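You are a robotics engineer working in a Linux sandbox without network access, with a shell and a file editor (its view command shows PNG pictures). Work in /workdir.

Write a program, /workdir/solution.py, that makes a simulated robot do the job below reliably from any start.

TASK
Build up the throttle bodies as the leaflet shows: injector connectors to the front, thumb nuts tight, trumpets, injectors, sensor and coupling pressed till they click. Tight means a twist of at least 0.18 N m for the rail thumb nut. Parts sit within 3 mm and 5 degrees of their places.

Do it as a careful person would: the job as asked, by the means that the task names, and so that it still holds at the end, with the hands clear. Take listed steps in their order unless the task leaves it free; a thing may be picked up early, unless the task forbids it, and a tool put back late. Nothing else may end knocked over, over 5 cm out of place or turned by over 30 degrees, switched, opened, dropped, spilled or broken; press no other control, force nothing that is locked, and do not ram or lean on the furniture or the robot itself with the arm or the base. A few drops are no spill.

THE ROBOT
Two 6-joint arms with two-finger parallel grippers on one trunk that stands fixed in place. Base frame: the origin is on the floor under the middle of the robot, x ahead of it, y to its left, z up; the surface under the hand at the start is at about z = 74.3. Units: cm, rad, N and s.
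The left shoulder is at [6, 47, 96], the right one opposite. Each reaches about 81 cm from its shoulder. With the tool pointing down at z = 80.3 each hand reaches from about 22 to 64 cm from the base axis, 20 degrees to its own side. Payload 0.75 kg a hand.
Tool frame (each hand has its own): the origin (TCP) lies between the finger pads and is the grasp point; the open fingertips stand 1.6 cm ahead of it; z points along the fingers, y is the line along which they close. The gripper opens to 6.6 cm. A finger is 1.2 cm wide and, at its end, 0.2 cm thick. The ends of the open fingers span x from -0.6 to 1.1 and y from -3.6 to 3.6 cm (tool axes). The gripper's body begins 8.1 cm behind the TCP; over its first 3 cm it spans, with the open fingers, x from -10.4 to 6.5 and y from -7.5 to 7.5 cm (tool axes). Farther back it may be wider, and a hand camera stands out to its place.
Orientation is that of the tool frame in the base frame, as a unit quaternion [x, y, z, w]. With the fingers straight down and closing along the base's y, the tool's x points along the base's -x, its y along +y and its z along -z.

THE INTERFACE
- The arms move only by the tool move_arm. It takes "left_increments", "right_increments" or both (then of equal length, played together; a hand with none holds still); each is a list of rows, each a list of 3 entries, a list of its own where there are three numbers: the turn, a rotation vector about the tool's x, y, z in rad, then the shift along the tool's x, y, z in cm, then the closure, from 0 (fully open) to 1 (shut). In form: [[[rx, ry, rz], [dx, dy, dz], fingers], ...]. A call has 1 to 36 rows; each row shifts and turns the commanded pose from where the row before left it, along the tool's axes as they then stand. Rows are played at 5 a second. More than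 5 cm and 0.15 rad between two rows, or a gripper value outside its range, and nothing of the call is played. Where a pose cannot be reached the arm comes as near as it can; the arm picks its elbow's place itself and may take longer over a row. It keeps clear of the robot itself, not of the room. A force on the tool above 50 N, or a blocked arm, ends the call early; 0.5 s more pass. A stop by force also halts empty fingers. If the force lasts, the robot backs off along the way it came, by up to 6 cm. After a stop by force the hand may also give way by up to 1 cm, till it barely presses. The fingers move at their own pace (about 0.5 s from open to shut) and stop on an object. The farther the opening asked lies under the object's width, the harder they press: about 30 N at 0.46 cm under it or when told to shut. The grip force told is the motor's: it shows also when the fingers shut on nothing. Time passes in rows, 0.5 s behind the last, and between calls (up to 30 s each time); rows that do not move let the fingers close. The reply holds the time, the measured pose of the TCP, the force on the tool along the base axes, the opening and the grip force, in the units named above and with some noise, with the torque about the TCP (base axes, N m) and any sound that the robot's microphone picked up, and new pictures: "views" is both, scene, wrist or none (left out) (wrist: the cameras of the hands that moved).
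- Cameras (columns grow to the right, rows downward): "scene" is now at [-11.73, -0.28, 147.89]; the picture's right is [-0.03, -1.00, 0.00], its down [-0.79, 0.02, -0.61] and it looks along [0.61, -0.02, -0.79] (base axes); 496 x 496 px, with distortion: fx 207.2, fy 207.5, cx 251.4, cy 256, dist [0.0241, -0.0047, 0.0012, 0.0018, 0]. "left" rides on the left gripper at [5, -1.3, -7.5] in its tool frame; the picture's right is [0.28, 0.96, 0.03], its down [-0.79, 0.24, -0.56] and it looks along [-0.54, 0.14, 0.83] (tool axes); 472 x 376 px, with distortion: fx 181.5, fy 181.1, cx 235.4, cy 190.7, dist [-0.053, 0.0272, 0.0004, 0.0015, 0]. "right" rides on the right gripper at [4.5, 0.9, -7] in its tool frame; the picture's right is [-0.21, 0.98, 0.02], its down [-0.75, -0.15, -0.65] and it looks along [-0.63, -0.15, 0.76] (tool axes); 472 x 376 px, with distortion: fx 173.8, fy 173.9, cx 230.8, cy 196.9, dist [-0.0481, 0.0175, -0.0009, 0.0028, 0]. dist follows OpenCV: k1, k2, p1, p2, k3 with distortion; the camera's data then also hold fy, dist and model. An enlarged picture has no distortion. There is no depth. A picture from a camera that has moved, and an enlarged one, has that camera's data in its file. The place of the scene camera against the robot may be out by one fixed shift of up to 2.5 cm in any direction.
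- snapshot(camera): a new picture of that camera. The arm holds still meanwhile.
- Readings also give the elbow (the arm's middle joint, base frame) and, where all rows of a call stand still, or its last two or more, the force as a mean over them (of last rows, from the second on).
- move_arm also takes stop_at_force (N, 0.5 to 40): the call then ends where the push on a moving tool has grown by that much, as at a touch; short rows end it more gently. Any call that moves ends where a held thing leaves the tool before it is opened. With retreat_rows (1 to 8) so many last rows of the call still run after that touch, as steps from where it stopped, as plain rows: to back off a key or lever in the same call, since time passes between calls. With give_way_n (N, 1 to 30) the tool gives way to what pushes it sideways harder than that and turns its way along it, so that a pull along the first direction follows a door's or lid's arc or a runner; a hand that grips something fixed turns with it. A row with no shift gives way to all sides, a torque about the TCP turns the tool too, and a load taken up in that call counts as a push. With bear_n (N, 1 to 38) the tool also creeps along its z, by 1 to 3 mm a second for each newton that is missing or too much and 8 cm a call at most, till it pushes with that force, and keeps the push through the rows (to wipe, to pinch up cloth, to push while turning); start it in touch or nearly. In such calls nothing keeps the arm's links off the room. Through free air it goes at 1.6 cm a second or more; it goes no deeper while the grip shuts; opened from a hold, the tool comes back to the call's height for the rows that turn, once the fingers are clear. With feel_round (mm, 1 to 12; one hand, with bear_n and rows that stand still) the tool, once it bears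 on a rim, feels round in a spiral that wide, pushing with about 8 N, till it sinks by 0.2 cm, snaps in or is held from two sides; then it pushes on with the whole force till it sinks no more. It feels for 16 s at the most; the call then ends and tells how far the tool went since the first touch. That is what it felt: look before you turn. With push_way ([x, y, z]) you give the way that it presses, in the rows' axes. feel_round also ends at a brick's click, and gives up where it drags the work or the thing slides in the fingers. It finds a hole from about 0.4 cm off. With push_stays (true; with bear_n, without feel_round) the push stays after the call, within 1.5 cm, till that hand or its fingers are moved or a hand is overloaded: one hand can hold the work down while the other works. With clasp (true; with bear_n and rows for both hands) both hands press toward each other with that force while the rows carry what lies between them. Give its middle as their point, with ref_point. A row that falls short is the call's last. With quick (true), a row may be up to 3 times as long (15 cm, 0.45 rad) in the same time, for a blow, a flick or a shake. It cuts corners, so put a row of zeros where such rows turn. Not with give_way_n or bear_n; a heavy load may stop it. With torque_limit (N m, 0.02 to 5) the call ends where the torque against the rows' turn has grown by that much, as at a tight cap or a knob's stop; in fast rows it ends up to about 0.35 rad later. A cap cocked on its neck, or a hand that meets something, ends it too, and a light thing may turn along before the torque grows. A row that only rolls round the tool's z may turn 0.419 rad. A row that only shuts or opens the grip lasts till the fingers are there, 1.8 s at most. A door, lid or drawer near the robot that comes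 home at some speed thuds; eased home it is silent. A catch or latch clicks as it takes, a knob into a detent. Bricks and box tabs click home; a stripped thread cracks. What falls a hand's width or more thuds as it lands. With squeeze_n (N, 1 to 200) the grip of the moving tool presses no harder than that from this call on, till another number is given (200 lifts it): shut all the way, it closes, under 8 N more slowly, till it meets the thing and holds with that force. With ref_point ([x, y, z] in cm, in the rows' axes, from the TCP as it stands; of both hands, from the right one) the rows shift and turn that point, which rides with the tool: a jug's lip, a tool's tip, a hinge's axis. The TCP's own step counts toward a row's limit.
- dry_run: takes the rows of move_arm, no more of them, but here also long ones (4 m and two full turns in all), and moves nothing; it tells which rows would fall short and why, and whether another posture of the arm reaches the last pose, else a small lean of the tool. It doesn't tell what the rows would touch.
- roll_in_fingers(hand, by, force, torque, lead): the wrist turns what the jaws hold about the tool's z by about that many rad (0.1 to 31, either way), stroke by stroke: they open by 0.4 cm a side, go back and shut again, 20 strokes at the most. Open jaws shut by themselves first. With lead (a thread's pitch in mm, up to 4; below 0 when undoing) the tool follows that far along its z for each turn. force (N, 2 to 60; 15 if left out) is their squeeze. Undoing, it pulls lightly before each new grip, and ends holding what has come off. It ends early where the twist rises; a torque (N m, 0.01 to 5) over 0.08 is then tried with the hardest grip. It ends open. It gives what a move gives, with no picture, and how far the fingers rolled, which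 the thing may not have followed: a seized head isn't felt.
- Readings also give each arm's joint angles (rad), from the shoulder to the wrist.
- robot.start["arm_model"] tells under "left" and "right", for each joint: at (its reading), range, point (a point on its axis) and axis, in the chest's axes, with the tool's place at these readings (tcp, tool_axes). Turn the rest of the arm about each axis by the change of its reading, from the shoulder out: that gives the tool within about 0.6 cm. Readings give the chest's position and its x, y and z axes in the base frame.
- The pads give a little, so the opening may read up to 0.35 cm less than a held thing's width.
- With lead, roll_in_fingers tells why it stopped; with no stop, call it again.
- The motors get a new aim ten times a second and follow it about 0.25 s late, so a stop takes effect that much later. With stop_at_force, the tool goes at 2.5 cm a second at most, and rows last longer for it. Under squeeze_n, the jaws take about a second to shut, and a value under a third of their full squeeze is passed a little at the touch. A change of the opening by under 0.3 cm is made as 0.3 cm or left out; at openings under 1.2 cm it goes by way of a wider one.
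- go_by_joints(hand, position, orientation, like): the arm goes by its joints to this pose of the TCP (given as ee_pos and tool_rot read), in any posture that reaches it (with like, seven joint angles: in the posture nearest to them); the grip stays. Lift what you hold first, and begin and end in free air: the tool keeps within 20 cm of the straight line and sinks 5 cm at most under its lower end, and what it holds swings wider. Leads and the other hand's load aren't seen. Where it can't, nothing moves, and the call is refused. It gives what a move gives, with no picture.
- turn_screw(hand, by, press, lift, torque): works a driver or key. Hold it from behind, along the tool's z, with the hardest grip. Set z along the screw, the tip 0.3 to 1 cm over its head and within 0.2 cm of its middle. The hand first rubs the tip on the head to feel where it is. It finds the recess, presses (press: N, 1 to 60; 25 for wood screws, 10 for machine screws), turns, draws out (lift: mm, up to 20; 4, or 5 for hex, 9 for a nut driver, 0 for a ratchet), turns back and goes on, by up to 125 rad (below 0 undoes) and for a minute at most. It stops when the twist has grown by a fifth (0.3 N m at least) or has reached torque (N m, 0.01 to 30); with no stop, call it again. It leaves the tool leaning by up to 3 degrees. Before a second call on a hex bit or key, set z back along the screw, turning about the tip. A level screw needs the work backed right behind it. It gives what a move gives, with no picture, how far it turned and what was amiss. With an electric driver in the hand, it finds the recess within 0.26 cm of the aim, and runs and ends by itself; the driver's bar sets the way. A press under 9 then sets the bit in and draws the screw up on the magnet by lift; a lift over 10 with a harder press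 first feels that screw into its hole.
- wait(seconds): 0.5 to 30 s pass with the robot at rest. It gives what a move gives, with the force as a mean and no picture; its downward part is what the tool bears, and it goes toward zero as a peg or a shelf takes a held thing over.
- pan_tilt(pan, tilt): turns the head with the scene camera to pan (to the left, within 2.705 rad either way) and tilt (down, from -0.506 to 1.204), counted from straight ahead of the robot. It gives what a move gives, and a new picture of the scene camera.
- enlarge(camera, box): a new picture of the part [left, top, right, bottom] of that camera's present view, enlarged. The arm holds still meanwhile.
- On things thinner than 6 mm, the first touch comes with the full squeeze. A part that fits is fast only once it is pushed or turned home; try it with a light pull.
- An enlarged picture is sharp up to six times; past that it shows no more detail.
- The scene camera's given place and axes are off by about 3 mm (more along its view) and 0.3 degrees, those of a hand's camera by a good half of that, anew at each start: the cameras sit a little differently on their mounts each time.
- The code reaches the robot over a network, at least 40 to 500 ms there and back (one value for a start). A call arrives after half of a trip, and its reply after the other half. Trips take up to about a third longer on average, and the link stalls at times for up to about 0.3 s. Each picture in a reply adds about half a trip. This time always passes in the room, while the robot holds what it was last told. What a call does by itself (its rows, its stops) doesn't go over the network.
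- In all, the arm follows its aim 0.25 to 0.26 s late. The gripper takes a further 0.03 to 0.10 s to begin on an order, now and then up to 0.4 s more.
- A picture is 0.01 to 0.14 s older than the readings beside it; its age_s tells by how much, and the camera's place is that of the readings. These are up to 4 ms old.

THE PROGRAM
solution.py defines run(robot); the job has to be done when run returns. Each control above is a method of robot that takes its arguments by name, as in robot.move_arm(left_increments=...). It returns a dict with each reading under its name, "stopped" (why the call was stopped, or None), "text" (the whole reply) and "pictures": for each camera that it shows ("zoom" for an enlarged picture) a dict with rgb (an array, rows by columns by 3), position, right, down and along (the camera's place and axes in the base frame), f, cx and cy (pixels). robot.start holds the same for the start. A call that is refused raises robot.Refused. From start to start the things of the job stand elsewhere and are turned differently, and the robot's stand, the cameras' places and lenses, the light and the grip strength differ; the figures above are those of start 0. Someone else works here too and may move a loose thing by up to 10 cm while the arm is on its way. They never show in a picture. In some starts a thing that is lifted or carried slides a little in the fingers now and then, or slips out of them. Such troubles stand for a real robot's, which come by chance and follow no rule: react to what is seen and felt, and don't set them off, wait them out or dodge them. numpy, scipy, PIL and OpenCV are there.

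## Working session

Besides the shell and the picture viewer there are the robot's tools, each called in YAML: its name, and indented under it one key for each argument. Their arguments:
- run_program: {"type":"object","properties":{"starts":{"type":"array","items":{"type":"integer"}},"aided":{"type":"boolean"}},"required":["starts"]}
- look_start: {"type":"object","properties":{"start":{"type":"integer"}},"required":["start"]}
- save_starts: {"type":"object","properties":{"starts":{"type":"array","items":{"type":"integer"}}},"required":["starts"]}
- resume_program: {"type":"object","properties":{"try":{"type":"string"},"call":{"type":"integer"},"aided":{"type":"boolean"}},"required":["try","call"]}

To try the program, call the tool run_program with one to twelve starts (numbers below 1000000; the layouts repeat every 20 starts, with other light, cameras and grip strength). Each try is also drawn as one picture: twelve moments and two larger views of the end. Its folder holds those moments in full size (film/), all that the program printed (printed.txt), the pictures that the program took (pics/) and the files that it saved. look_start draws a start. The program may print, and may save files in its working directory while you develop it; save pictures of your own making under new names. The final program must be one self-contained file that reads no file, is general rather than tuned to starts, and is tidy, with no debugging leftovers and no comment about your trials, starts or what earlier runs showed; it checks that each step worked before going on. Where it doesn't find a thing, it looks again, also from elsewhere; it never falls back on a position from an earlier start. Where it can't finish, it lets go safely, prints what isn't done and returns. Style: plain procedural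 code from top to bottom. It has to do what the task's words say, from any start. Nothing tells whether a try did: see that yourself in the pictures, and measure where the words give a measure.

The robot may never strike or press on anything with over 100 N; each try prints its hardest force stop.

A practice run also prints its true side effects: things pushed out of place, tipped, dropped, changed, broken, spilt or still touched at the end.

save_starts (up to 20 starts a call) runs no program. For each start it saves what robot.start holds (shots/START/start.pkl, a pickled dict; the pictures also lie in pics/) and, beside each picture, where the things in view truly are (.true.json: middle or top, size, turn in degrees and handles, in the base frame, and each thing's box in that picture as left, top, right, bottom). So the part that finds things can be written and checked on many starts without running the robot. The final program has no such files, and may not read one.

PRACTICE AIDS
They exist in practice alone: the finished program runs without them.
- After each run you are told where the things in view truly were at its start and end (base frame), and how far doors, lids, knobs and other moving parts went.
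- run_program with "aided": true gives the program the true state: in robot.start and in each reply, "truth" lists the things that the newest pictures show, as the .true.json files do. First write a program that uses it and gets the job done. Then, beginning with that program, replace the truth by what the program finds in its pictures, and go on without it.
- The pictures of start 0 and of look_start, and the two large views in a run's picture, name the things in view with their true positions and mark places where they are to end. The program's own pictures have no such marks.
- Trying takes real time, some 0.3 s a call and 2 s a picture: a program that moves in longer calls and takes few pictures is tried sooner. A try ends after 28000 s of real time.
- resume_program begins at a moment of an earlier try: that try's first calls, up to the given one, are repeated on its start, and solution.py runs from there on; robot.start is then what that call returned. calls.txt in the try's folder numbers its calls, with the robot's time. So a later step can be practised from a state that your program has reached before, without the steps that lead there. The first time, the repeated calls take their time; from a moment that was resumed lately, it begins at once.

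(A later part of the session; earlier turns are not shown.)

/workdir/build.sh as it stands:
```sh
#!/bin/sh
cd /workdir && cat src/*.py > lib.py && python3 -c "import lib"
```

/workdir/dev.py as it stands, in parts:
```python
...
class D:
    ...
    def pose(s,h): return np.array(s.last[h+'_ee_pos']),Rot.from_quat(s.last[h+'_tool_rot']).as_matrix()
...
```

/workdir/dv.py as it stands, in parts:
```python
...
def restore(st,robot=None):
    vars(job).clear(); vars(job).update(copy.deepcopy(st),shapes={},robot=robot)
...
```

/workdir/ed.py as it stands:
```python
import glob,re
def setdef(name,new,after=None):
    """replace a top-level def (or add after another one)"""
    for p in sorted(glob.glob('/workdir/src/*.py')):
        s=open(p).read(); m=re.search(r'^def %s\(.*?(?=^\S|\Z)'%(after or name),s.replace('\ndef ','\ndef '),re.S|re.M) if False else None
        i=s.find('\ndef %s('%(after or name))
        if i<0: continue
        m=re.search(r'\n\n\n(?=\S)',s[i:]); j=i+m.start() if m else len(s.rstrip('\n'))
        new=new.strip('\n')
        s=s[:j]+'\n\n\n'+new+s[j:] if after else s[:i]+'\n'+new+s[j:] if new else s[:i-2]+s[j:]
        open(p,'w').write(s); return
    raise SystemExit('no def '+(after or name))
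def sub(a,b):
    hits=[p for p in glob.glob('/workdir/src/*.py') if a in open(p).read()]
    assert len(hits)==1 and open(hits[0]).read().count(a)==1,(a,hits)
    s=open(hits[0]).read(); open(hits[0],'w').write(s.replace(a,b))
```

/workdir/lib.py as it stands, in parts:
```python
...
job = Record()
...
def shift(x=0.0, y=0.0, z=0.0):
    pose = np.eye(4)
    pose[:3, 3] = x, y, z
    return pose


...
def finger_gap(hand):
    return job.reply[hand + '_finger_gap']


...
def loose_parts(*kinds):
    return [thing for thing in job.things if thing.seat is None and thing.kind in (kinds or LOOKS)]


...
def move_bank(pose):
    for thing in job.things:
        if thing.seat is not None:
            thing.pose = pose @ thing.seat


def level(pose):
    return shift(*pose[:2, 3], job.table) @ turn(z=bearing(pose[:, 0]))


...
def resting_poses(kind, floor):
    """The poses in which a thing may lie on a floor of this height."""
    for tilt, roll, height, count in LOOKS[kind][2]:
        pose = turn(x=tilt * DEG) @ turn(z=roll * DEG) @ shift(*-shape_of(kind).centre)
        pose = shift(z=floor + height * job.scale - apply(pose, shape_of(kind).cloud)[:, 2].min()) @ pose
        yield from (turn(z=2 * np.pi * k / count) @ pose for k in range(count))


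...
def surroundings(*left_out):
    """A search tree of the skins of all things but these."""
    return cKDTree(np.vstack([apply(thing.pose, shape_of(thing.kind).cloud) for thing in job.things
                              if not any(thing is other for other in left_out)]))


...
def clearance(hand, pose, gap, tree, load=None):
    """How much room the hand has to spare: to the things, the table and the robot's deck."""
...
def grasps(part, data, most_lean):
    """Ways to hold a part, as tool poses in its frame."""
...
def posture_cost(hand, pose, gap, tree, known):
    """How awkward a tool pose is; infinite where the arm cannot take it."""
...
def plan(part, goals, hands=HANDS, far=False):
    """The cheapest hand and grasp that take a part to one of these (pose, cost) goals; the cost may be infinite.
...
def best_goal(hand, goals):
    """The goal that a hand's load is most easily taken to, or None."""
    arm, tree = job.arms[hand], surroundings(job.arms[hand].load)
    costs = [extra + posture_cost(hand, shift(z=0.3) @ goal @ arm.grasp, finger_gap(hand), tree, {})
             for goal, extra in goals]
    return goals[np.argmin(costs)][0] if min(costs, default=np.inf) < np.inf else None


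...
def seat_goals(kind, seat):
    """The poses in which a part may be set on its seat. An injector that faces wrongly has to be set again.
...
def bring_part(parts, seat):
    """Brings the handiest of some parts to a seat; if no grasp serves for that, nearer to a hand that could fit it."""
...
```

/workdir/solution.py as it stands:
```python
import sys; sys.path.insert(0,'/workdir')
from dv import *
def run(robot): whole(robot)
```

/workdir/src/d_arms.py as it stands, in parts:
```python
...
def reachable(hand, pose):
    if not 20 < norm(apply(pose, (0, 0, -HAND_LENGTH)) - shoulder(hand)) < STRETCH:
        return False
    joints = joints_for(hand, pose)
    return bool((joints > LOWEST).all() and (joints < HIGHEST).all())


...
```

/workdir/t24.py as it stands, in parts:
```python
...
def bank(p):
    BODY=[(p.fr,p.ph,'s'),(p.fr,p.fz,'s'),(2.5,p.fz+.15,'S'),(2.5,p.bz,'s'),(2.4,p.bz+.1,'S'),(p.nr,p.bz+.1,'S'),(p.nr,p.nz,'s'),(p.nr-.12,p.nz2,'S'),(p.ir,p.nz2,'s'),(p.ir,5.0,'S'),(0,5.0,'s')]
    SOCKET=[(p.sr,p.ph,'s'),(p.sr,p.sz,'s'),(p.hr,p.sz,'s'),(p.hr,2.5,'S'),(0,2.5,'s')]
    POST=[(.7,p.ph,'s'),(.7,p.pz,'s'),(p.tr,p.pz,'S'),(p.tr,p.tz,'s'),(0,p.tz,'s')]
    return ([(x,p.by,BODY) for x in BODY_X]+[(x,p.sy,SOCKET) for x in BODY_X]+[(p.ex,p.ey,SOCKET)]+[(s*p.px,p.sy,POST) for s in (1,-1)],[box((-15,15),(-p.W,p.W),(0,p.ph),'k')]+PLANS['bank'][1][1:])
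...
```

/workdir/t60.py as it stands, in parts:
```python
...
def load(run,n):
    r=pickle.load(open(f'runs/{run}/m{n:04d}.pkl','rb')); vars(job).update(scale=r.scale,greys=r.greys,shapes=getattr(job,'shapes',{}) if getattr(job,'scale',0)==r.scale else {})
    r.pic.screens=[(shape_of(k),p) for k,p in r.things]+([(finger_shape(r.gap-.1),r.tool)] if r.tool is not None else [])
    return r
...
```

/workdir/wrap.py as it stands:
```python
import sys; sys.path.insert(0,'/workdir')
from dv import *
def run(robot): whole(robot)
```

```bash
cd /workdir && cat src/h_handle.py src/j_run.py
```

```text
# ---------------------------------------------------------------- handling

def see_load(hand):
    """Fits the held part afresh, since it may have slid or swung in the fingers. A ring has to show outside both."""
    arm, tool = job.arms[hand], tool_pose(hand)
    part, part.pose = arm.load, held_pose(hand)
    if part.kind == 'ring':
        points = np.vstack([np.zeros((0, 3))] + rubber(close_up(hand, part, 1.5), centre_of(part)))
        ends = apply(tool, [(1, side * (finger_gap(hand) / 2 + 0.5), 1.3) for side in (1, -1)])
        pose, score = part.pose, all(np.sum(norm((points - end)[:, :2], axis=1) < 0.6) > 10 for end in ends)
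    else:
        spread = [0.25, 0.1, 0.25, 0.015, 0.1, 0.05]
        pose, score = match(close_up(hand, part), part.kind, [part.pose], 0.7, spread, tool[:3, :3])
        if score < SURE + 0.08:
            swings = [nudge(np.r_[0, 0, 0, angle * DEG * tool[:3, 1]], apply(tool, (0.3, 0, 1))) @ part.pose
                      for angle in sorted(range(-48, 49, 8), key=abs)]
            swung, better = match(close_up(hand, part, 1.5), part.kind, swings, 1.5, spread, tool[:3, :3])
            if better > score + 0.05:
                pose, score = swung, better
    if score < SURE - 0.07:
        raise Trouble(f'the {part.kind} is not in the fingers as it should be')
    part.pose, arm.grasp = pose, inverse(pose) @ tool


def see_rail(hand):
    """The hand's camera looks along the held rail, so the head's tells where it is lengthwise against the bank."""
    arm, tool = job.arms[hand], tool_pose(hand)
    across = close_up('scene', job.bank)
    seen, _ = match(across, 'bank', [level(job.bank.pose)], 1.0, [0.5, 0.5, 0.1, 0.002, 0.002, 0.05])
    across.pose = job.bank.pose @ inverse(seen) @ across.pose
    pose, _, _ = fit([screen(across, arm.load), close_up(hand, arm.load)], shape_of('rail'), arm.load.pose,
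                     [1, 0.1, 0.2, 0.015, 0.06, 0.03], tool[:3, :3], reaches=(14, 12, 10, 8, 6, 4, 3, 2, 2))
    arm.load.pose, arm.grasp = pose, inverse(pose) @ tool


def slide_rail(picture, pose):
    """The rail's long edges do not tell where it is lengthwise; gives the pose slid to where it covers most red."""
    line = np.array([(x, 0.5, 2.1) for x in np.arange(-25, 25, 0.25)]) * job.scale
    line = line[in_view(picture, shape_of('rail'), pose, line)]
    red = colour_maps(picture)['r'][tuple(project(picture, apply(pose, line)).round().astype(int).T[::-1])] - 0.3
    gains = {x: red[abs(line[:, 0] - x) < 12.8 * job.scale].sum() - 0.1 * abs(x) for x in np.arange(-12, 12, 0.25)}
    slide = max(gains, key=gains.get)
    return pose @ shift(x=slide * (abs(slide) > 1.5))


def see_loose(hand, part):
    """Fits a loose part afresh from close by, and makes sure that it lies where and how it was thought to."""
    picture, was, place = close_up(hand, part, 1.2), part.pose[2, 2], centre_of(part)
    spread = [0.8, 0.8, 0.3, 0.01, 0.01, 0.15]
    if part.kind == 'rail':
        part.pose = slide_rail(picture, match(picture, 'rail', [part.pose], 1.5, spread)[0])
    guesses = [shift(z=rise) @ part.pose for rise in (0, 0.6, -0.6)]
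    guesses += [shift(*centre_of(part)[:2]) @ turn(z=bearing(part.pose[:, 0])) @ pose
                for pose in resting_poses(part.kind, job.table) if abs(pose[2, 2] - was) > 0.5]
    part.pose, score = match(picture, part.kind, guesses, 1.5, spread)
    if score < SURE:
        forget(part)
    if score < SURE or abs(part.pose[2, 2] - was) > 0.5 or norm(centre_of(part) - place) > 2.5:
        raise Trouble(f'the {part.kind} does not lie as it did')


def grip(way):
    """Takes hold of a part in a planned way, after a look at it from above."""
    part, data, hand, grasp, arm = way.part, way.data, way.hand, way.grasp, job.arms[way.hand]
    park(HANDS[hand == 'left'])
    arm.closure = 1 - max(data.opening, 4.5) / OPEN
    back = unit(UP - (part.pose @ grasp)[:3, 2])
    travel(hand, backed_off(hand, part.pose @ grasp, 5 * back))
    see_loose(hand, part)
    arm.closure = 1 - data.opening / OPEN
    settle(hand, shift(*3 * back) @ part.pose @ grasp, within=0.3, slack=0.6)
    settle(hand, shift(*(data.bite + 0.7) * back) @ part.pose @ grasp, within=0.2, slack=0.3)
    if part.kind == 'ring':
        lower(hand, part.pose, grasp, -1.5)
    else:
        settle(hand, part.pose @ grasp, within=0.15)
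    if part.kind == 'ring' or touching(hand):
        relax(hand)
    set_fingers(hand, data.width * job.scale if part.kind == 'ring' else 0)
    if abs(finger_gap(hand) + 0.15 - data.width * job.scale) > 0.55 or finger_gap(hand) < 0.3:
        raise Trouble(f'the fingers missed the {part.kind}')
    arm.load, part.seat = part, None
    arm.grasp = grasp if part.kind == 'ring' else inverse(part.pose) @ tool_pose(hand)


def pick(way):
    """Grips a part, lifts it and checks that it came along."""
    grip(way)
    creep(way.hand, shift(z=4 if way.part.kind == 'ring' else max(2.5, way.data.entry + 1)) @ tool_pose(way.hand))
    see_load(way.hand)


def lower(hand, goal, grasp, least=-0.6):
    """Lowers a frame that rides with the tool toward a pose until it bears on something; gives its height there.

    After the first stretch it is no longer steered, but left to what guides it.
    """
    heights = [np.inf, np.inf]
    while True:
        heights.append((tool_pose(hand) @ inverse(grasp) - goal)[2, 3])
        if heights[-3] - heights[-1] < 0.12 or heights[-1] < least or touching(hand):
            return heights[-1]
        pose = tool_pose(hand) if heights[2] - heights[-1] > 1.5 else shift(z=heights[-1]) @ goal @ grasp
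        creep(hand, shift(z=-0.35) @ pose, inverse(grasp)[:3, 3])


def seek(hand, goal):
    """Dabs the load down at points ever farther round its goal; tells whether it is felt and seen to have entered.

    An injector stops short of home, as it cannot be turned any more once it has clicked.
    """
    arm, part = job.arms[hand], job.arms[hand].load
    data, foot, twirl = PARTS[part.kind], inverse(arm.grasp)[:3, 3], (part.kind == 'rail') / STUD_X[0]
    for dab in range(8):
        x, y, arc = 0.095 * np.sqrt(dab) * np.array([np.cos(2.4 * dab), np.sin(2.4 * dab), np.sin(4 * dab)])
        spot = shift(x, y) @ goal @ turn(z=twirl * arc)
        settle(hand, shift(z=data.entry * job.scale + 0.6) @ spot @ arm.grasp, foot, within=0.1, slack=0.2)
        above = read_joints(hand)
        sunk = lower(hand, spot, arm.grasp, 0.6 if part.kind == 'injector' else -0.6) < data.entered * job.scale
        if sunk and not job.fastened:
            see_load(hand)
        if job.fastened or sunk and norm((part.pose - goal)[:2, 3]) < 0.65:
            return True
        follow(hand, [above])
        if sunk:
            break
    return False


def press(hand, most=42):
    """Pushes straight down, harder and harder, until something clicks or the fingers slide."""
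    rest, height = job.arms[hand].aim, tool_pose(hand)[2, 3]
    push = -jacobian(hand, read_joints(hand), FINGERTIP)[2] / 100 / STIFFNESS
    for force in range(3, most + 1, 3):
        if job.fastened or norm(job.reply[hand + '_contact_force']) > 42 or tool_pose(hand)[2, 3] < height - 1.5:
            break
        command(hand, [rest + force * push] * 3)
    command(hand, [rest] * 2)


def draw_off(hand, gap):
    """Takes the strain off the arm, opens the fingers and draws them away."""
    relax(hand)
    job.arms[hand].load = None
    set_fingers(hand, gap)
    creep(hand, shift(*3.5 * unit(UP - tool_pose(hand)[:3, 2])) @ tool_pose(hand))


def shed_rail(hand, rail):
    """Looks whether the rail that was just let go clings to a finger, and if so levers it off against the table."""
    tool, picture = tool_pose(hand), close_up(hand, rail)
    lying, clinging = (match(picture, 'rail', [pose], 1.2, [0.4, 0.4, 0.3, 0.05, 0.05, 0.05])[1]
                       for pose in (rail.pose, held_pose(hand)))
    if clinging > max(lying, SURE - 0.1):
        for pitch in (0.3, -0.3):
            glide(hand, shift(z=-2) @ tool @ turn(y=pitch))
        glide(hand, tool)


def put_down(hand, shunned=(), hands=HANDS):
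    """Sets the load down on the table; as it hangs in the fingers, if the arm cannot bring it into any goal's pose."""
    part, grasp = job.arms[hand].load, job.arms[hand].grasp
    goals = free_goals(part, shunned, hands)
    as_held = shift(z=job.table - apply(part.pose, shape_of(part.kind).cloud)[:, 2].min()) @ part.pose
    goal = best_goal(hand, goals + [(shift(*(pose - as_held)[:2, 3]) @ as_held, cost + 50) for pose, cost in goals])
    if goal is None:
        raise Trouble(f'there is no free place for the {part.kind}')
    travel(hand, backed_off(hand, goal @ grasp, 2.5 * UP))
    settle(hand, shift(z=0.9) @ goal @ grasp, within=0.3, slack=0.3)
    if part.kind != 'ring':
        lower(hand, goal, grasp)
    part.pose = goal
    draw_off(hand, PARTS[part.kind].opening)
    if part.kind == 'rail':
        shed_rail(hand, part)


def tow(way):
    """Draws a far ring nearer just over the table, since leaning fingers keep no safe hold of it."""
    step = (way.goal - way.part.pose)[:3, 3]
    grip(way)
    start = tool_pose(way.hand)
    follow(way.hand, [joints_for(way.hand, shift(*k / 8 * step + min(k, 2) * 0.4 * UP) @ start) for k in range(1, 9)])
    way.part.pose = way.goal
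    draw_off(way.hand, way.data.opening)


def insert(hand, seat):
    """Sets the load into or onto a seat on the bank and lets go; sensor and coupling are pressed home at once."""
    arm, part = job.arms[hand], job.arms[hand].load
    data = PARTS[part.kind]
    rise = (data.entry * job.scale + 2) * UP
    for attempt in range(6):
        above = backed_off(hand, job.bank.pose @ seat @ arm.grasp, rise)
        (glide if attempt else travel)(hand, above)
        part.pose = held_pose(hand)
        see_bank(hand)
        see_load(hand)
        if part.kind == 'rail':
            see_rail(hand)
        goal = job.bank.pose @ seat
        change = step_of(backed_off(hand, goal @ arm.grasp, rise) @ inverse(above), above[:3, 3])
        if norm(change[3:]) > 8 * DEG and best_goal(hand, [(goal, 0)]) is None:
            raise Trouble(f'the {part.kind} has swung in the fingers')
        if norm(change[3:5]) + (part.kind == 'rail') * norm(change[:2]) / HAND_LENGTH > (1.5 + attempt / 2) * DEG:
            continue
        if not seek(hand, goal):
            continue
        if part.kind in ('sensor', 'coupling'):
            press(hand)
        if job.fastened or part.kind not in ('sensor', 'coupling') or (held_pose(hand) - goal)[2, 3] < 0.7:
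            part.pose = held_pose(hand)
            part.seat = seat if job.fastened else inverse(job.bank.pose) @ part.pose
            return draw_off(hand, data.opening)
        creep(hand, shift(*rise - 0.8 * UP) @ goal @ arm.grasp)
    raise Trouble(f'the {part.kind} does not go onto its seat')


# ---------------------------------------------------------------- the job

# The leaflet's steps: each part and the place of its foot on the bank.
STEPS = ([('sensor', (-13.08, 3.0, 2.4))] + [('injector', (x, RAIL_Y, 2.4)) for x in BODY_X]
         + [('rail', (0, -3.33, 6.8)), ('nut', (-11.57, -3.34, 8.8)), ('nut', (11.5, -3.32, 8.8))]
         + [('coupling', (0, -3.33, 8.8))] + [('ring', (x, BODY_Y, 6.3)) for x in BODY_X[::-1]]
         + [(size + ' trumpet', (x, BODY_Y, 7.0)) for size, x in zip(('short', 'long', 'short'), BODY_X[::-1])])


def holder():
    return next((hand for hand in HANDS if job.arms[hand].load), None)


def part_on(kind, seat):
    mounted = [part for part in things_of(kind) if part.seat is not None]
    return next((part for part in mounted if norm((part.seat - seat)[:2, 3]) < 3), None)


def set_aside(part, shunned=(), hands=HANDS):
    """Takes a part to a free place; if it is hemmed in, the nearest neighbour that may be in the hand's way instead."""
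    if not holder():
        goals, place = free_goals(part, shunned, hands), centre_of(part)[:2]
        best = plan(part, goals)
        if best.cost == np.inf:
            best = plan(part, tow_goals(part) if part.kind == 'ring' else goals, far=True)
            if best.cost < np.inf and part.kind == 'ring':
                return tow(best)
        lane = place + np.arange(15)[:, None] * unit(shoulder(nearest_hand(place))[:2] - place)
        zone = cKDTree(np.vstack([lane + 6 * way for way in circle(6, 4)]))
        for other in sorted(loose_parts(), key=lambda thing: norm(footprint(thing) - place, axis=1).min()):
            if best.cost == np.inf and other is not part and distance(zone, footprint(other), 4) < 4:
                shunned, hands = [*shunned, zone.data], HANDS
                best = plan(other, free_goals(other, shunned))
        if best.cost == np.inf:
            raise Trouble(f'no hand gets hold of the {part.kind}')
        pick(best)
    put_down(holder(), shunned, hands)


def bring_bank():
    """One round of drawing the bank to where both hands reach all its seats; tells whether it stands there."""
    survey(PARTS)
    if len(bank_path(0)) < 5:
        return True
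    delay, swept, blockers = slide_plan()
    if blockers or holder():
        set_aside(max(blockers, key=lambda part: shape_of(part.kind).centre[2], default=None), swept)
    else:
        slide_bank(delay)
    return False


def bring_part(parts, seat):
    """Brings the handiest of some parts to a seat; if no grasp serves for that, nearer to a hand that could fit it."""
    part, goals, goal = parts[0], seat_goals(parts[0].kind, seat), None
    if not holder():
        best = min((plan(some, goals) for some in parts), key=lambda option: option.cost)
        if best.cost < np.inf:
            pick(best)
    if holder() and job.arms[holder()].load.kind == part.kind:
        goal = best_goal(holder(), goals)
    if goal is None:
        set_aside(part, hands=fitting_hands(part, goals) or HANDS)
    else:
        insert(holder(), inverse(job.bank.pose) @ goal)


def bring_ring(rings, seat):
    """Brings the handiest ring to a neck, or else nearer to a hand that reaches the neck."""
    hands = neck_hands(seat)
    if not holder():
        best = min((plan(ring, [(ring.pose, 0)], hands) for ring in rings), key=lambda option: option.cost)
        if best.cost < np.inf:
            pick(best)
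    if holder() in hands and job.arms[holder()].load.kind == 'ring':
        place_ring(holder(), seat)
    else:
        set_aside(min(rings, key=lambda ring: norm(centre_of(ring) - shoulder(hands[-1]))), hands=hands)


def mount(kind, seat):
    """One round of work on a seat; tells whether its part is home."""
    part = part_on(kind, seat)
    if part is None or job.shaken:
        survey()
    if len(bank_path(0)) > 12 and loose_parts('rail'):
        bring_bank()
        return False
    if part is None:
        if not loose_parts(kind):
            survey([kind])
        if not loose_parts(kind):
            raise Trouble(f'no {kind} is to be found')
        (bring_ring if kind == 'ring' else bring_part)(loose_parts(kind), seat)
        return False
    if kind == 'ring':
        return check_ring(part, seat)
    if job.fastened and kind != 'injector':
        return True
    hand, axes = inspect(part, seat)
    height, tilt = (part.seat - seat)[2, 3], np.arccos(min(part.seat[2, 2], 1))
    spin = abs(bearing(part.seat[:, 0])) if kind == 'injector' else 0
    if job.fastened and spin < 4.5 * DEG:
        return True
    highest = 0.8 if kind == 'rail' else PARTS[kind].entered + 0.2
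    if job.fastened or height > highest or tilt > 12 * DEG or spin > 25 * DEG:
        bring_part([part], seat)
    elif kind == 'nut':
        return tighten(hand, seat)
    elif kind == 'rail':
        return True
    else:
        push_home(hand, axes, part, seat)
    return False


def recover(hand):
    """After a mishap: lets go of whatever is not safely held, and takes the hand up into free air."""
    arm = job.arms[hand]
    if tool_pose(hand)[2, 3] > job.table + 24 and arm.load is None:
        return anchor(hand)
    relax(hand)
    if arm.load and arm.load.seat is None:
        try:
            see_load(hand)
        except Trouble:
            if finger_gap(hand) > 0.5:
                put_down(hand)
            else:
                forget(arm.load)
            arm.load = None
    else:
        arm.load = None
        set_fingers(hand, finger_gap(hand) + 1.5)
    glide(hand, raised(hand, tool_pose(hand), np.clip(job.table + 18 - tool_pose(hand)[2, 3], 1, 8)))
    anchor(hand)


def persist(step, *arguments, rounds=14):
    """Repeats a round of work until it is done, recovering from mishaps; tells whether it got done."""
    for _ in range(rounds):
        try:
            if step(*arguments):
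                return True
        except (Trouble, job.robot.Refused) as trouble:
            print(f'Trying again: {trouble}')
            job.shaken = True
            for hand in HANDS:
                try:
                    recover(hand)
                except (Trouble, job.robot.Refused) as trouble:
                    print(f'While recovering: {trouble}')
    return False


def prepare():
    """Finds the bank and calibrates the arms on it."""
    clear_view()
    job.bank = Record(kind='bank', pose=find_bank(table_views()), seat=np.eye(4))
    job.things = [job.bank]
    calibrate()
    return True


def build(kind, place):
    seat, job.fastened = shift(*np.array(place) * job.scale), False
    if not persist(mount, kind, seat):
        return False
    part_on(kind, seat).seat = seat
    return True


def stand_back():
    """Sets down whatever is still held and takes both hands away."""
    if holder():
        put_down(holder())
    for hand in HANDS:
        park(hand)
    return True


def run(robot):
    set_up(robot)
    undone = list(STEPS)
    if persist(prepare, rounds=3) and persist(bring_bank):
        while undone and build(*undone[0]):
            undone.pop(0)
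    if job.things:
        persist(stand_back, rounds=3)
    print('Not mounted: ' + ', '.join(kind for kind, _ in undone) if undone else 'All parts are mounted.')
```

```bash
cd /workdir && cat src/i_fit.py; cat t69.py; cat pl.sh; cat pr.sh
```

```text
# ---------------------------------------------------------------- work on mounted parts

# Per part: the height above its foot at which the fingertips work on it, and their opening on the way there.
HOLDS = {'sensor': (3.55, 2.6), 'injector': (4.35, 2.4), 'rail': (4, 3), 'nut': (0.9, 3.8), 'coupling': (2.55, 2.4),
         'short trumpet': (4.0, 4.2), 'long trumpet': (6.2, 4.2)}


def hover(hand, pose):
    """Holds a hand open above a pose over the bank, with the other hand out of the way."""
    park(HANDS[hand == 'left'])
    job.arms[hand].closure = 1 - 5.5 / OPEN
    travel(hand, backed_off(hand, pose, 4.5 * UP))
    see_bank(hand)


def inspect(part, seat):
    """Holds the handier hand over a mounted part and sees how it sits; gives that hand and how it is to point."""
    (height, gap), spot, tree = HOLDS[part.kind], (job.bank.pose @ seat)[:3, 3], surroundings(part)
    tips = shift(*spot + height * job.scale * UP)
    options = [(hand, pointing(bearing(spot - SHOULDERS[hand]), lean * DEG, spin * DEG) @ shift(*-FINGERTIP))
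               for hand, lean, spin in product(HANDS, range(0, 41, 8), (0, -40, 40, -80, 80))]
    costs = [posture_cost(hand, tips @ axes, gap, tree, {}) + 20 * (1 + axes[2, 2]) + norm(spot - SHOULDERS[hand]) / 99
             for hand, axes in options]
    if min(costs) == np.inf:
        raise Trouble(f'no hand reaches the {part.kind}')
    hand, axes = options[np.argmin(costs)]
    hover(hand, tips @ axes)
    picture, home = close_up(hand, part, 1.2), job.bank.pose @ seat
    guesses = [frame(part.pose[:3, :3], apply(home, rise * UP)) for rise in (1.6, 0.8, 0)] + [part.pose]
    pose, score = match(picture, part.kind, guesses, 0.6, [0.07, 0.07, 0.7, 0.04, 0.04, 0.15])
    if score > SURE - 0.07:
        part.pose, part.seat = pose, inverse(job.bank.pose) @ pose
    elif not job.fastened:
        forget(part)
        raise Trouble(f'the {part.kind} is not on its seat')
    return hand, axes


def push_home(hand, axes, part, seat):
    """Presses a part home by its stem, or a trumpet by its bell. An injector is first turned to face the front."""
    arm, (height, gap), bell = job.arms[hand], HOLDS[part.kind], 'trumpet' in part.kind
    tips = shift(*apply(part.pose, height * job.scale * UP))
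    arm.closure = 1 - gap * job.scale / OPEN
    settle(hand, shift(z=0.5 if bell else 1.5) @ tips @ axes, within=0.1, slack=0.3)
    if bell:
        lower(hand, shift(z=-1) @ tips, axes)
    else:
        settle(hand, tips @ axes, within=0.1)
        set_fingers(hand, 0)
    if part.kind == 'injector':
        arm.load, arm.grasp = part, inverse(part.pose) @ tool_pose(hand)
        for _ in range(4):
            see_load(hand)
            error = bearing((inverse(job.bank.pose @ seat) @ part.pose)[:, 0])
            if abs(error) < 1.2 * DEG:
                break
            roll(hand, error)
    press(hand)
    draw_off(hand, gap - bell)


def over_neck(hand, seat, spin=0.0):
    """The tool's pose that has the wrist's axis in line with a neck and the fingertips level with its rim."""
    rim = apply(job.bank.pose @ seat, NECK * job.scale * UP)
    return shift(*rim) @ pointing(bearing(rim - SHOULDERS[hand]), 0, spin) @ shift(z=-FINGERTIP[2])


def neck_hands(seat):
    """The hands that reach a neck from straight above."""
    hands = [hand for hand in HANDS if reachable(hand, shift(z=1) @ over_neck(hand, seat))]
    if not hands:
        raise Trouble('no hand reaches the neck')
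    return hands


def sweep_ring(hand, pose):
    """Works a ring over its neck as a tyre lever would: the fingertips go round on the rim inside it."""
    settle(hand, shift(z=0.35) @ pose, within=0.1)
    set_fingers(hand, 3.3 * job.scale)
    lower(hand, pose, np.eye(4), -0.2)
    relax(hand)
    for angle in (-2.4, 2.4, 0):
        roll(hand, angle - read_joints(hand)[5], step=0.3)
    draw_off(hand, 2.2)


def place_ring(hand, seat):
    """Brings the held ring onto its neck."""
    ring = job.arms[hand].load
    travel(hand, backed_off(hand, over_neck(hand, seat), 2 * UP))
    see_bank(hand)
    see_load(hand)
    ring.seat = seat @ shift(z=NECK * job.scale)
    settle(hand, shift(z=1) @ over_neck(hand, seat), within=0.15, slack=0.3)
    sweep_ring(hand, over_neck(hand, seat))


def centre_ring(hand, offset, seat):
    """Reaches into a ring that lies askew on its neck, draws it to the middle and works it over the rim."""
    pose = over_neck(hand, seat)
    inside = shift(*np.clip(offset, -1.5, 1.5)) @ pose
    job.arms[hand].closure = 1 - PARTS['ring'].opening / OPEN
    glide(hand, backed_off(hand, inside, 3 * UP))
    settle(hand, shift(z=1.6) @ inside, within=0.2, slack=0.3)
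    settle(hand, shift(z=0.55) @ inside, within=0.3)
    sweep_ring(hand, pose)


def check_ring(ring, seat):
    """Tells whether a ring lies round its neck and clear of the rim. One that lies askew is worked on again."""
    hand = nearest_hand(centre_of(ring), neck_hands(seat))
    hover(hand, shift(z=1) @ over_neck(hand, seat))
    rim = apply(job.bank.pose @ seat, NECK * job.scale * UP)
    points = (np.vstack([rim] + rubber(zoom(hand, rim, 4.5), rim)) - rim)[:, :2]
    radii = norm(points, axis=1) / job.scale
    if np.sum(abs(radii - 1.65) < 0.15) > 15:
        centre_ring(hand, (points[radii < 4].min(0) + points[radii < 4].max(0)) / 2, seat)
        return False
    if np.sum(abs(radii - 2.3) < 0.4) < 150:
        forget(ring)
        raise Trouble('the ring is not on its neck')
    return True


def tighten(hand, seat):
    """Runs a nut down its stud stroke by stroke, and tells whether the twist has risen to well over 0.18 N m."""
    spot = apply(job.bank.pose @ seat, HOLDS['nut'][0] * UP)
    pose = shift(*spot) @ pointing(bearing(spot - SHOULDERS[hand]), 0, -2.5) @ shift(z=-FINGERTIP[2])
    if not reachable(hand, pose):
        raise Trouble('no hand reaches the nut from straight above')
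    job.arms[hand].closure = 1 - HOLDS['nut'][1] / OPEN
    follow(hand, [joints_for(hand, backed_off(hand, pose, 3.5 * UP))])
    settle(hand, shift(z=2.2) @ pose, np.zeros(3), within=0.15, slack=0.3)
    settle(hand, pose, np.zeros(3), within=0.1)
    running, gain = [], 0.0
    for _ in range(14):
        set_fingers(hand, 0)
        try:
            roll(hand, 2.2 - read_joints(hand)[5], step=0.25, torque_limit=0.12)
            running.append(twist(hand))
        except Trouble:
            if 'torque' not in str(job.reply['stopped']):
                raise
            for _ in range(12):
                gain = max(gain, twist(hand) - np.median(running[:5] or [0.07]))
                if gain > 0.28 or read_joints(hand)[5] > HIGHEST[5] - 0.1:
                    break
                roll(hand, 0.05)
            roll(hand, -0.04)
        set_fingers(hand, HOLDS['nut'][1])
        if gain > 0.28:
            break
        roll(hand, -2.5 - read_joints(hand)[5])
    glide(hand, shift(z=4) @ tool_pose(hand))
    anchor(hand)
    return gain > 0.2


# ---------------------------------------------------------------- drawing the bank within reach

WORK_SPOT = np.array([25.5, -4.5])  # from the point between the shoulders


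def bank_path(delay):
    """Poses from the bank's place to the work spot; with a delay it comes forward before it goes aside and turns."""
    goal = shift(*(shoulder('left') + shoulder('right'))[:2] / 2 + WORK_SPOT, job.table) @ turn(z=-np.pi / 2)
    step = step_of(goal @ inverse(job.bank.pose), job.bank.pose[:3, 3])
    count = int((norm(step[:3]) + 12 * abs(step[5])) * (1 + delay / 2) / 0.8) + 2
    return [nudge(step * np.r_[share, [share ** (1 + delay)] * 5], job.bank.pose[:3, 3]) @ job.bank.pose
            for share in np.linspace(0, 1, count)]


def first_leg(path):
    """A long way is cut into legs, between which the hands take hold afresh."""
    return path[:int(len(path) / np.ceil(len(path) / 26))]


def swept_by(path):
    """The points of the table that the bank's plate passes over."""
    plate = np.array(list(product(np.linspace(-15, 15, 31), np.linspace(-6, 6, 13), [0]))) * job.scale
    return np.vstack([apply(pose, plate)[:, :2] for pose in path])


def post_grips(hand, path, *left_out):
    """The tool poses in which a hand holds its post of the bank all along a path, closing along the pull; or None."""
    post = np.array([-np.sign(SHOULDERS[hand][1]) * STUD_X[0], RAIL_Y, 5.4]) * job.scale
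    tree, best = surroundings(*left_out), (np.inf, None)
    first, pull = bearing(apply(path[0], post) - SHOULDERS[hand]), unit(apply(path[-1], post) - apply(path[0], post))
    for offset, lean in product(range(-90, 91, 10), range(0, 57, 8)):
        axes = pointing(first + offset * DEG, lean * DEG)
        poses = [shift(*apply(pose, post)) @ axes @ shift(x=-0.2) for pose in path]
        cost = posture_cost(hand, poses[0], 3.4, tree, {}) + 4 - 4 * (axes[:3, 1] @ pull) ** 2 - 3 * axes[2, 2]
        free = deck_room(hand, apply(poses[-1], hand_shape(3.8).cloud)) > 1.5
        if cost < best[0] and free and all(reachable(hand, pose) for pose in poses):
            best = cost, poses
    return best[1]


def slide_bank(delay):
    """Slides the bank over the table by its two posts."""
    grasps_of = {hand: inverse(job.bank.pose) @ post_grips(hand, first_leg(bank_path(delay)))[0] for hand in HANDS}
    for hand, grasp in grasps_of.items():
        job.arms[hand].closure = 1 - 3.4 / OPEN
        travel(hand, backed_off(hand, job.bank.pose @ grasp, 4 * UP))
        see_bank(hand)
        settle(hand, job.bank.pose @ grasp, within=0.12, slack=0.4)
        set_fingers(hand, 0)
        if abs(finger_gap(hand) - 1.3) > 0.4:
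            raise Trouble("the fingers missed the bank's post")
    move_bank(level(job.bank.pose))
    path, rows = first_leg(bank_path(delay)), {}
    for hand in HANDS:
        tool = tool_pose(hand)
        poses = [frame(tool[:3, :3], (pose @ inverse(path[0]) @ tool)[:3, 3]) for pose in path[1:]]
        rows[hand] = rows_for(hand, aims_for(hand, [joints_for(hand, pose) for pose in poses]), 4)
    play(rows)
    relax(*HANDS)
    left, right = (tool_pose(hand)[:2, 3] for hand in HANDS)
    move_bank(shift(*(left + right) / 2, job.table) @ turn(z=bearing(right - left)) @ shift(y=-RAIL_Y * job.scale))
    for hand in HANDS:
        set_fingers(hand, 3.8)
        glide(hand, shift(z=7) @ tool_pose(hand))


def slide_plan():
    """A way to slide the bank past the rack: its delay, the points swept and the parts that lie in the way."""
    loose = loose_parts()
    for delay in (0, 1, 3):
        path = bank_path(delay)
        lane, end = cKDTree(swept_by(path[3:])), cKDTree(swept_by(path[-1:]))
        grips = {hand: post_grips(hand, first_leg(path)) or post_grips(hand, first_leg(path), *loose) for hand in HANDS}
        if not all(grips.values()):
            continue
        blockers = []
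        for thing in loose + things_of('rack'):
            cloud = apply(thing.pose, shape_of(thing.kind).cloud[::10])
            room = min(clearance(hand, pose, 3.8, cKDTree(cloud)) for hand in HANDS for pose in grips[hand][::3])
            if room < 0.5 or distance(lane, cloud[:, :2]) < 1.2 or distance(end, cloud[:, :2], 4) < 3.5:
                blockers.append(thing)
        if all(thing.kind != 'rack' for thing in blockers):
            hands = [apply(pose, hand_shape(3.8).cloud) for hand in HANDS for pose in grips[hand][::3]]
            return delay, [swept_by(path)] + [cloud[cloud[:, 2] < job.table + 8, :2] for cloud in hands], blockers
    raise Trouble('the bank cannot be drawn nearer')


import sys
args=sys.argv[1:]; sys.argv=sys.argv[:1]
from t35 import *
L=pickle.load(open('runs/048_start243/log.pkl','rb')); rng=np.random.default_rng(1)
for a in args:
  k,face=map(int,a.split(':'))
  for trial in range(6):
    restore(L['states'][str(k-1)][1]); move_bank(level(job.bank.pose)); kind,place=STEPS[k]; seat=shift(*np.array(place)*job.scale)
    ps=lib.loose_parts(kind)[:1]; R=[p for p in resting_poses(kind,job.table) if abs(p[2,2]-face)<.5]
    for _ in range(99):
        xy=rng.uniform((24,-40 if k>7 else -5),(62,5 if k>7 else 40)); ps[0].pose=shift(*xy)@R[rng.integers(len(R))]
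        if distance(surroundings(ps[0]),apply(ps[0].pose,shape_of(kind).cloud))>.5 and not (abs(apply(inverse(job.bank.pose),centre_of(ps[0]))[:2])<(15,6)).all(): break
    job.served=None; out.clear(); t0=time.time(); w=bearing(ps[0].pose[:,2])/DEG
    try:
        for _ in range(7):
            bring_part(ps,seat)
            if not out[-1]: out.append(' OK'); break
    except Trouble as e: out.append(' !'+str(e))
    print(kind,xy.round(),round(w),''.join(out),round(time.time()-t0),flush=True)
#!/bin/bash
cd /workdir; rm -f tmp/p_*.txt; for g in "0 1 2 3 4 5 6 7 8 9" "10 11 12 13 14 15 16 17 18 19"; do python3 t35.py $g > "tmp/p_${g// /_}.txt" 2>&1 & done; wait; cat tmp/p_*.txt | sort -n | cut -c1-200
#!/bin/sh
# pr.sh runprefix : troubles per run, repeated ones folded
for d in /workdir/runs/$1*; do echo "== $(basename $d)"; awk '$2=="MARK"{m=$3} $2=="PRINT"{n=$1; $1=$2=""; sub(/ *Trying again: /,""); k=substr($0,1,70); if(k==last&&m==lm){c++}else{if(last!="")printf "%s; ",(c>1?" x"c:""); printf "[%s]%s %s",m,n,k; c=1; last=k; lm=m}} END{if(last!="")print (c>1?" x"c:"")}' $d/trace.txt | cut -c1-${2:-500}; done
```

```bash
cd /workdir && python3 - <<'E'
from ed import *
sub("""    costs = [extra + posture_cost(hand, shift(z=0.3) @ goal @ arm.grasp, finger_gap(hand), tree, {})
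             for goal, extra in goals]""","""    costs = [extra + min(posture_cost(hand, shift(z=rise) @ goal @ arm.grasp, finger_gap(hand), tree, {})
                         for rise in (0.3, -0.3)) for goal, extra in goals]""")
E
./build.sh && ./pl.sh && python3 t69.py 3:0 | cut -c1-150; cp wrap.py solution.py; nproc
```

```text
0  ri.l0/19 ri.r0/28 [d0 32,16] [d0 16,0] in.l24 in.l24 nu.l32 9
1  sh.r8/19 co.l0/6 ri.l0/30 [d0 8,40] [d0 8,40] in.l24 nu.l32 TOW.r40/7 11
2  ri.r0/16 [d0 16,16] in.l24 nu.l32 co.l8/2L co.l40 sh.r24 13
3  ri.l0/22 ri.r0/25 [d0 16,40] [d0 16,24] in.l24 nu.l32 10
4  co.l0/12 ri.r0/26 [d0 40,24] [d0 48,8] in.l24 NIP ra.l32/18 nu.l32 lo.r24 11
5  co.l0/16 [d0 32,0] [d0 16,32] in.l24 nu.l32 9
6  co.r0/36L ri.r0/44 [d0 56,0] [d0 40,8] se.l24 in.l24 in.l24 in.l32 nu.l32 co.r40 12
7  co.l8/16 ra.l0/8 nu.l0/15 ri.r0/25 [d0 56,0] [d0 16,16] in.l24 in.l24 nu.l32 12
8  nu.l0/8 ri.r0/29 [d0 24,24] [d0 24,16] in.l24 nu.l32 10
9  co.l0/9 ri.r0/17 [d0 32,32] [d0 40,8] se.l24 in.l24 nu.l32 TOW.r24/12 8
10  ri.r0/20 [d0 24,24] [d0 16,8] in.l24 nu.l32 TOW.r40/12 9
11  ra.l0/6 ri.r0/9 [d0 24,24] [d0 24,8] in.l24 nu.l32 lo.r8/16 TOW.r40/12 11
12  ri.l8/20 [d0 40,24] [d0 16,16] in.l24 nu.l32 TOW.r40/7 TOW.r24/12 sh.r24 9
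13  co.l0/17 ri.r0/19 ri.r0/17 [d0 40,16] [d0 32,8] in.l24 in.l24SPIN ra.r32 nu.l32 10
14  co.l8/18 ri.r0/10 [d0 56,24] [d0 24,16] in.l24 in.l24 in.l32SPIN nu.l32 lo.r8/15 TOW.r32/7 11
15  ri.r0/29 [d0 24,32] [d0 16,24] in.l24 ra.l24 nu.l32 9
16  sh.r8/13 ra.l8/16 [d0 24,56] [d0 16,24] in.l24 in.l24 nu.l32 TOW.r32/12 sh.r40 9
17  co.l0/11 [d0 32,24] [d0 16,16] in.l24 nu.l32 lo.r8/19 TOW.r32/12 TOW.r40/12 sh.r24 11
18  nu.l0/8 ri.r0/26 [d0 40,16] [d0 32,16] in.l24 nu.l32 co.l40 TOW.r32/12 11
19  ri.l0/27 ri.r16/15 [d0 8,32] [d0 16,24] in.l24 nu.l32 co.l40 11
injector [43. 38.] -66  in.l32/7L in.l40/0L in.l40/0L in.l40/0L in.l40/0L in.l40/0L in.l40/0L 14
injector [60.  9.] 6  in.l40/33L in.l40/1L in.l40/0L in.l40/0L in.l40/0L in.l40/0L in.l40/0L 15
injector [45. -4.] -162  in.r0/10L in.r48 OK 4
injector [53. 19.] 138  in.l0/12L in.l40/0L in.l40/0L in.l40/0L in.l40/0L in.l40/0L in.l40/0L 15
injector [54.  9.] 138  in.l8/13L in.l40/0L in.l40/0L in.l40/0L in.l40/0L in.l40/0L in.l40/0L 15
injector [41.  1.] 174  in.l8/3L in.l40/0L in.l40/0L in.l40/0L in.l40/0L in.l40/0L in.l40/0L 15
2
```

```bash
cd /workdir && cat t35.py | head -60; cat t70.py
```

```text
from sv import *
import sys
o,T,q=load(102); out=[]; LASTG=[]
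def ln(P): return f'{np.degrees(np.arccos(min(1,-P[2,2]))):.0f}'
def tow(w): out.append(f' TOW.{w.hand[0]}{ln(w.part.pose@w.grasp)}/{norm(w.goal[:2,3]-w.part.pose[:2,3]):.0f}'); w.part.pose=w.goal
def pick(w):
    LASTG[:]=[w.goal]; part,h,g=w.part,w.hand,w.grasp; out.append(' NIP'*(w.data is NIPPLE)); a=job.arms[h]; a.load=part; a.grasp=g; job.reply[h+'_finger_gap']=w.data.width; out.append(f" {part.kind[:2]}.{h[0]}{ln(part.pose@g)}")
def put_down(h,sh=(),hands=HANDS):
    a=job.arms[h]; G=free_goals(a.load,sh,hands); g=best_goal(h,G); g=LASTG[0] if g is None else g; out.append(f"/{norm(g[:2,3]-a.load.pose[:2,3]):.0f}"+'L'*int(g[2,2]<.9)); a.load.pose=g; a.load=None
def insert(h,seat):
    a=job.arms[h]; a.load.seat=seat; out.append('SPIN'*bool(a.load.kind=='injector' and seat[0,0]<.99)); a.load=None; move_bank(job.bank.pose); out.append('')
def slide(d):
    leg=first_leg(bank_path(d)); out.append(f' [d{d} '+','.join(ln(post_grips(h,leg)[0]) for h in HANDS)+']'); move_bank(leg[-1])
lib.tow=tow; lib.pick=pick; lib.put_down=put_down; lib.insert=lib.place_ring=insert; lib.slide_bank=slide; lib.survey=lambda *a:None
for s in map(int,sys.argv[1:]):
    by=t2.things(s); b=by['throttle body bank'][0]; job.scale=b['size'][0]/30; job.bank=Record(kind='bank',pose=true_pose_of(b,job.scale),seat=np.eye(4))
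    job.bank.pose=shift(*(job.errors['left']+job.errors['right'])[10:13]/2)@job.bank.pose; job.table=job.bank.pose[2,3]
    from_truth(dict(bank=b,truth=[t for L in by.values() for t in L])); t0=time.time(); out.clear()
    try:
        for _ in range(14):
            if bring_bank(): break
        for kind,place in STEPS:
            job.served=None; seat=shift(*np.array(place)*job.scale); ps=[p for p in things_of(kind) if p.seat is None]
            for _ in range(6*bool(ps)):
                (bring_ring if kind=='ring' else bring_part)(ps,seat)
                if not out[-1]: break
    except Trouble as e: out.append(' !'+str(e))
    print(s,re.sub(r' [a-z]{2}\.[lr](0|8|16)(?= |$)','',''.join(out)),round(time.time()-t0),flush=True)
import sys; sys.argv=sys.argv[:1]
from t35 import *
L=pickle.load(open('runs/048_start243/log.pkl','rb'))
restore(L['states']['2'][1]); move_bank(level(job.bank.pose)); kind,place=STEPS[3]; seat=shift(*np.array(place)*job.scale)
p=lib.loose_parts(kind)[0]; p.pose=shift(43,38)@list(resting_poses(kind,job.table))[30]
G=seat_goals(kind,seat); print(fitting_hands(p,G)); F=free_goals(p); print([round(c,1) for _,c in F[:5]]); p.pose=F[0][0]; tree=surroundings(p)
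for g in list(grasps(p,PARTS[kind],56)):
    if g[2,2]<-.5: print(g[:3,2],posture_cost('left',p.pose@g,2.4,tree,{}),round(clearance('left',p.pose@g,2.4,tree),2),[sum(posture_cost(h,s@g,2.0,tree,{})<99 for s,_ in G) for h in HANDS])
```

```bash
cd /workdir && cat > t71.py <<'E'
import sys; sys.argv=sys.argv[:1]
from t35 import *
L=pickle.load(open('runs/048_start243/log.pkl','rb'))
restore(L['states']['2'][1]); move_bank(level(job.bank.pose)); kind,place=STEPS[3]; seat=shift(*np.array(place)*job.scale)
p=lib.loose_parts(kind)[0]; p.pose=shift(43,38)@list(resting_poses(kind,job.table))[30]
G=seat_goals(kind,seat)
for i in range(3):
    b=plan(p,G); print('plan',b.cost, p.pose[:3].round(2).tolist())
    tree=surroundings(p)
    for g in list(grasps(p,PARTS[kind],56)):
        if g[2,2]<-.5: print('  ',g[:3,2].round(2),round(posture_cost('left',p.pose@g,2.4,tree,{}),1),[sum(posture_cost(h,s@g,2.0,tree,{})<99 for s,_ in G) for h in HANDS])
    bring_part([p],seat); print(out)
E
python3 t71.py | cut -c1-200
```

```text
plan inf [[-0.0, -0.31, 0.95, 40.38], [0.0, -0.95, -0.31, 38.3], [1.0, 0.0, 0.0, 74.59]]
   [-0.85  0.   -0.53] inf [np.int64(2), 0]
   [-0.77  0.   -0.64] inf [np.int64(2), 0]
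   [-0.67  0.   -0.74] inf [np.int64(3), np.int64(3)]
   [-0.56  0.   -0.83] inf [np.int64(12), np.int64(13)]
['', ' in.l0', '/3L']
plan 14.998468459173196 [[-0.0, 0.87, 0.5, 42.16], [-0.0, -0.5, 0.87, 35.5], [1.0, 0.0, 0.0, 74.59]]
   [-0.85  0.   -0.53] 1.3 [np.int64(2), 0]
   [-0.77  0.   -0.64] 1.8 [np.int64(2), 0]
   [-0.67  0.   -0.74] 3.9 [np.int64(3), np.int64(3)]
   [-0.56  0.   -0.83] inf [np.int64(12), np.int64(13)]
['', ' in.l0', '/3L', '', ' in.l40', '/1L']
plan 14.981297631112646 [[-0.0, 1.0, 0.0, 43.53], [-0.0, -0.0, 1.0, 35.41], [1.0, 0.0, 0.0, 74.59]]
   [-0.85  0.   -0.53] 1.3 [np.int64(2), 0]
   [-0.77  0.   -0.64] 1.8 [np.int64(2), 0]
   [-0.67  0.   -0.74] 3.9 [np.int64(3), np.int64(3)]
   [-0.56  0.   -0.83] inf [np.int64(12), np.int64(13)]
['', ' in.l0', '/3L', '', ' in.l40', '/1L', '', ' in.l40', '/0L']
```

```bash
cd /workdir && cat >> t71.py <<'E'
b=plan(p,G); tree=surroundings(p); P=b.goal@b.grasp
print('X',b.hand,P[2,2],[(g,r,round(clearance(b.hand,shift(z=r)@P,g,tree),2),reachable(b.hand,shift(z=r)@P),reachable(b.hand,shift(z=3+r)@P)) for g in (1.25,2.0) for r in (-.3,0,.3)])
E
python3 t71.py | grep ^X | cut -c1-600; grep -n "def reachable" -A14 src/d_arms.py
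```

```text
X left -0.6427876096865395 [(1.25, -0.3, np.float64(-0.04), True, True), (1.25, 0, np.float64(-0.02), True, True), (1.25, 0.3, np.float64(-0.03), True, True), (2.0, -0.3, np.float64(0.34), True, True), (2.0, 0, np.float64(0.34), True, True), (2.0, 0.3, np.float64(0.34), True, True)]
65:def reachable(hand, pose):
66-    if not 20 < norm(apply(pose, (0, 0, -HAND_LENGTH)) - shoulder(hand)) < STRETCH:
67-        return False
68-    joints = joints_for(hand, pose)
69-    return bool((joints > LOWEST).all() and (joints < HIGHEST).all())
70-
71-
72-def read_pose(hand):
73-    return frame(Rotation.from_quat(job.reply[hand + '_tool_rot']).as_matrix(), job.reply[hand + '_ee_pos'])
74-
75-
76-def read_joints(hand):
77-    """The joint angles that best suit the readings of the tool's pose and of the elbow's place."""
78-    pose = read_pose(hand)
79-    joints = inverse_kinematics(hand, pose)
```

```bash
cd /workdir && python3 - <<'E'
from ed import *
setdef('best_goal','''def best_goal(hand, goals):
    """The goal that a hand's load is most easily taken to, or None. It is a little more lenient than a plan."""
    arm, tree = job.arms[hand], surroundings(job.arms[hand].load)
    costs = [extra + min(posture_cost(hand, shift(z=rise) @ goal @ arm.grasp, finger_gap(hand) + wider, tree, {})
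                         for rise, wider in ((0.3, 0), (-0.2, 0.9))) for goal, extra in goals]
    return goals[np.argmin(costs)][0] if min(costs, default=np.inf) < np.inf else None
''')
E
./build.sh && python3 t69.py 3:0 | cut -c1-150; cp wrap.py solution.py
```

```text
injector [43. 38.] -66  in.l32SPIN OK 0
injector [60.  9.] 6  in.l40/33L in.l40SPIN OK 4
injector [45. -4.] -162  in.r0/10L in.r48 OK 4
injector [53. 19.] 138  in.l0/12L in.l40 OK 3
injector [54.  9.] 138  in.l8/13L in.l40SPIN OK 4
injector [41.  1.] 174  in.l8/3L in.l40SPIN OK 4
```

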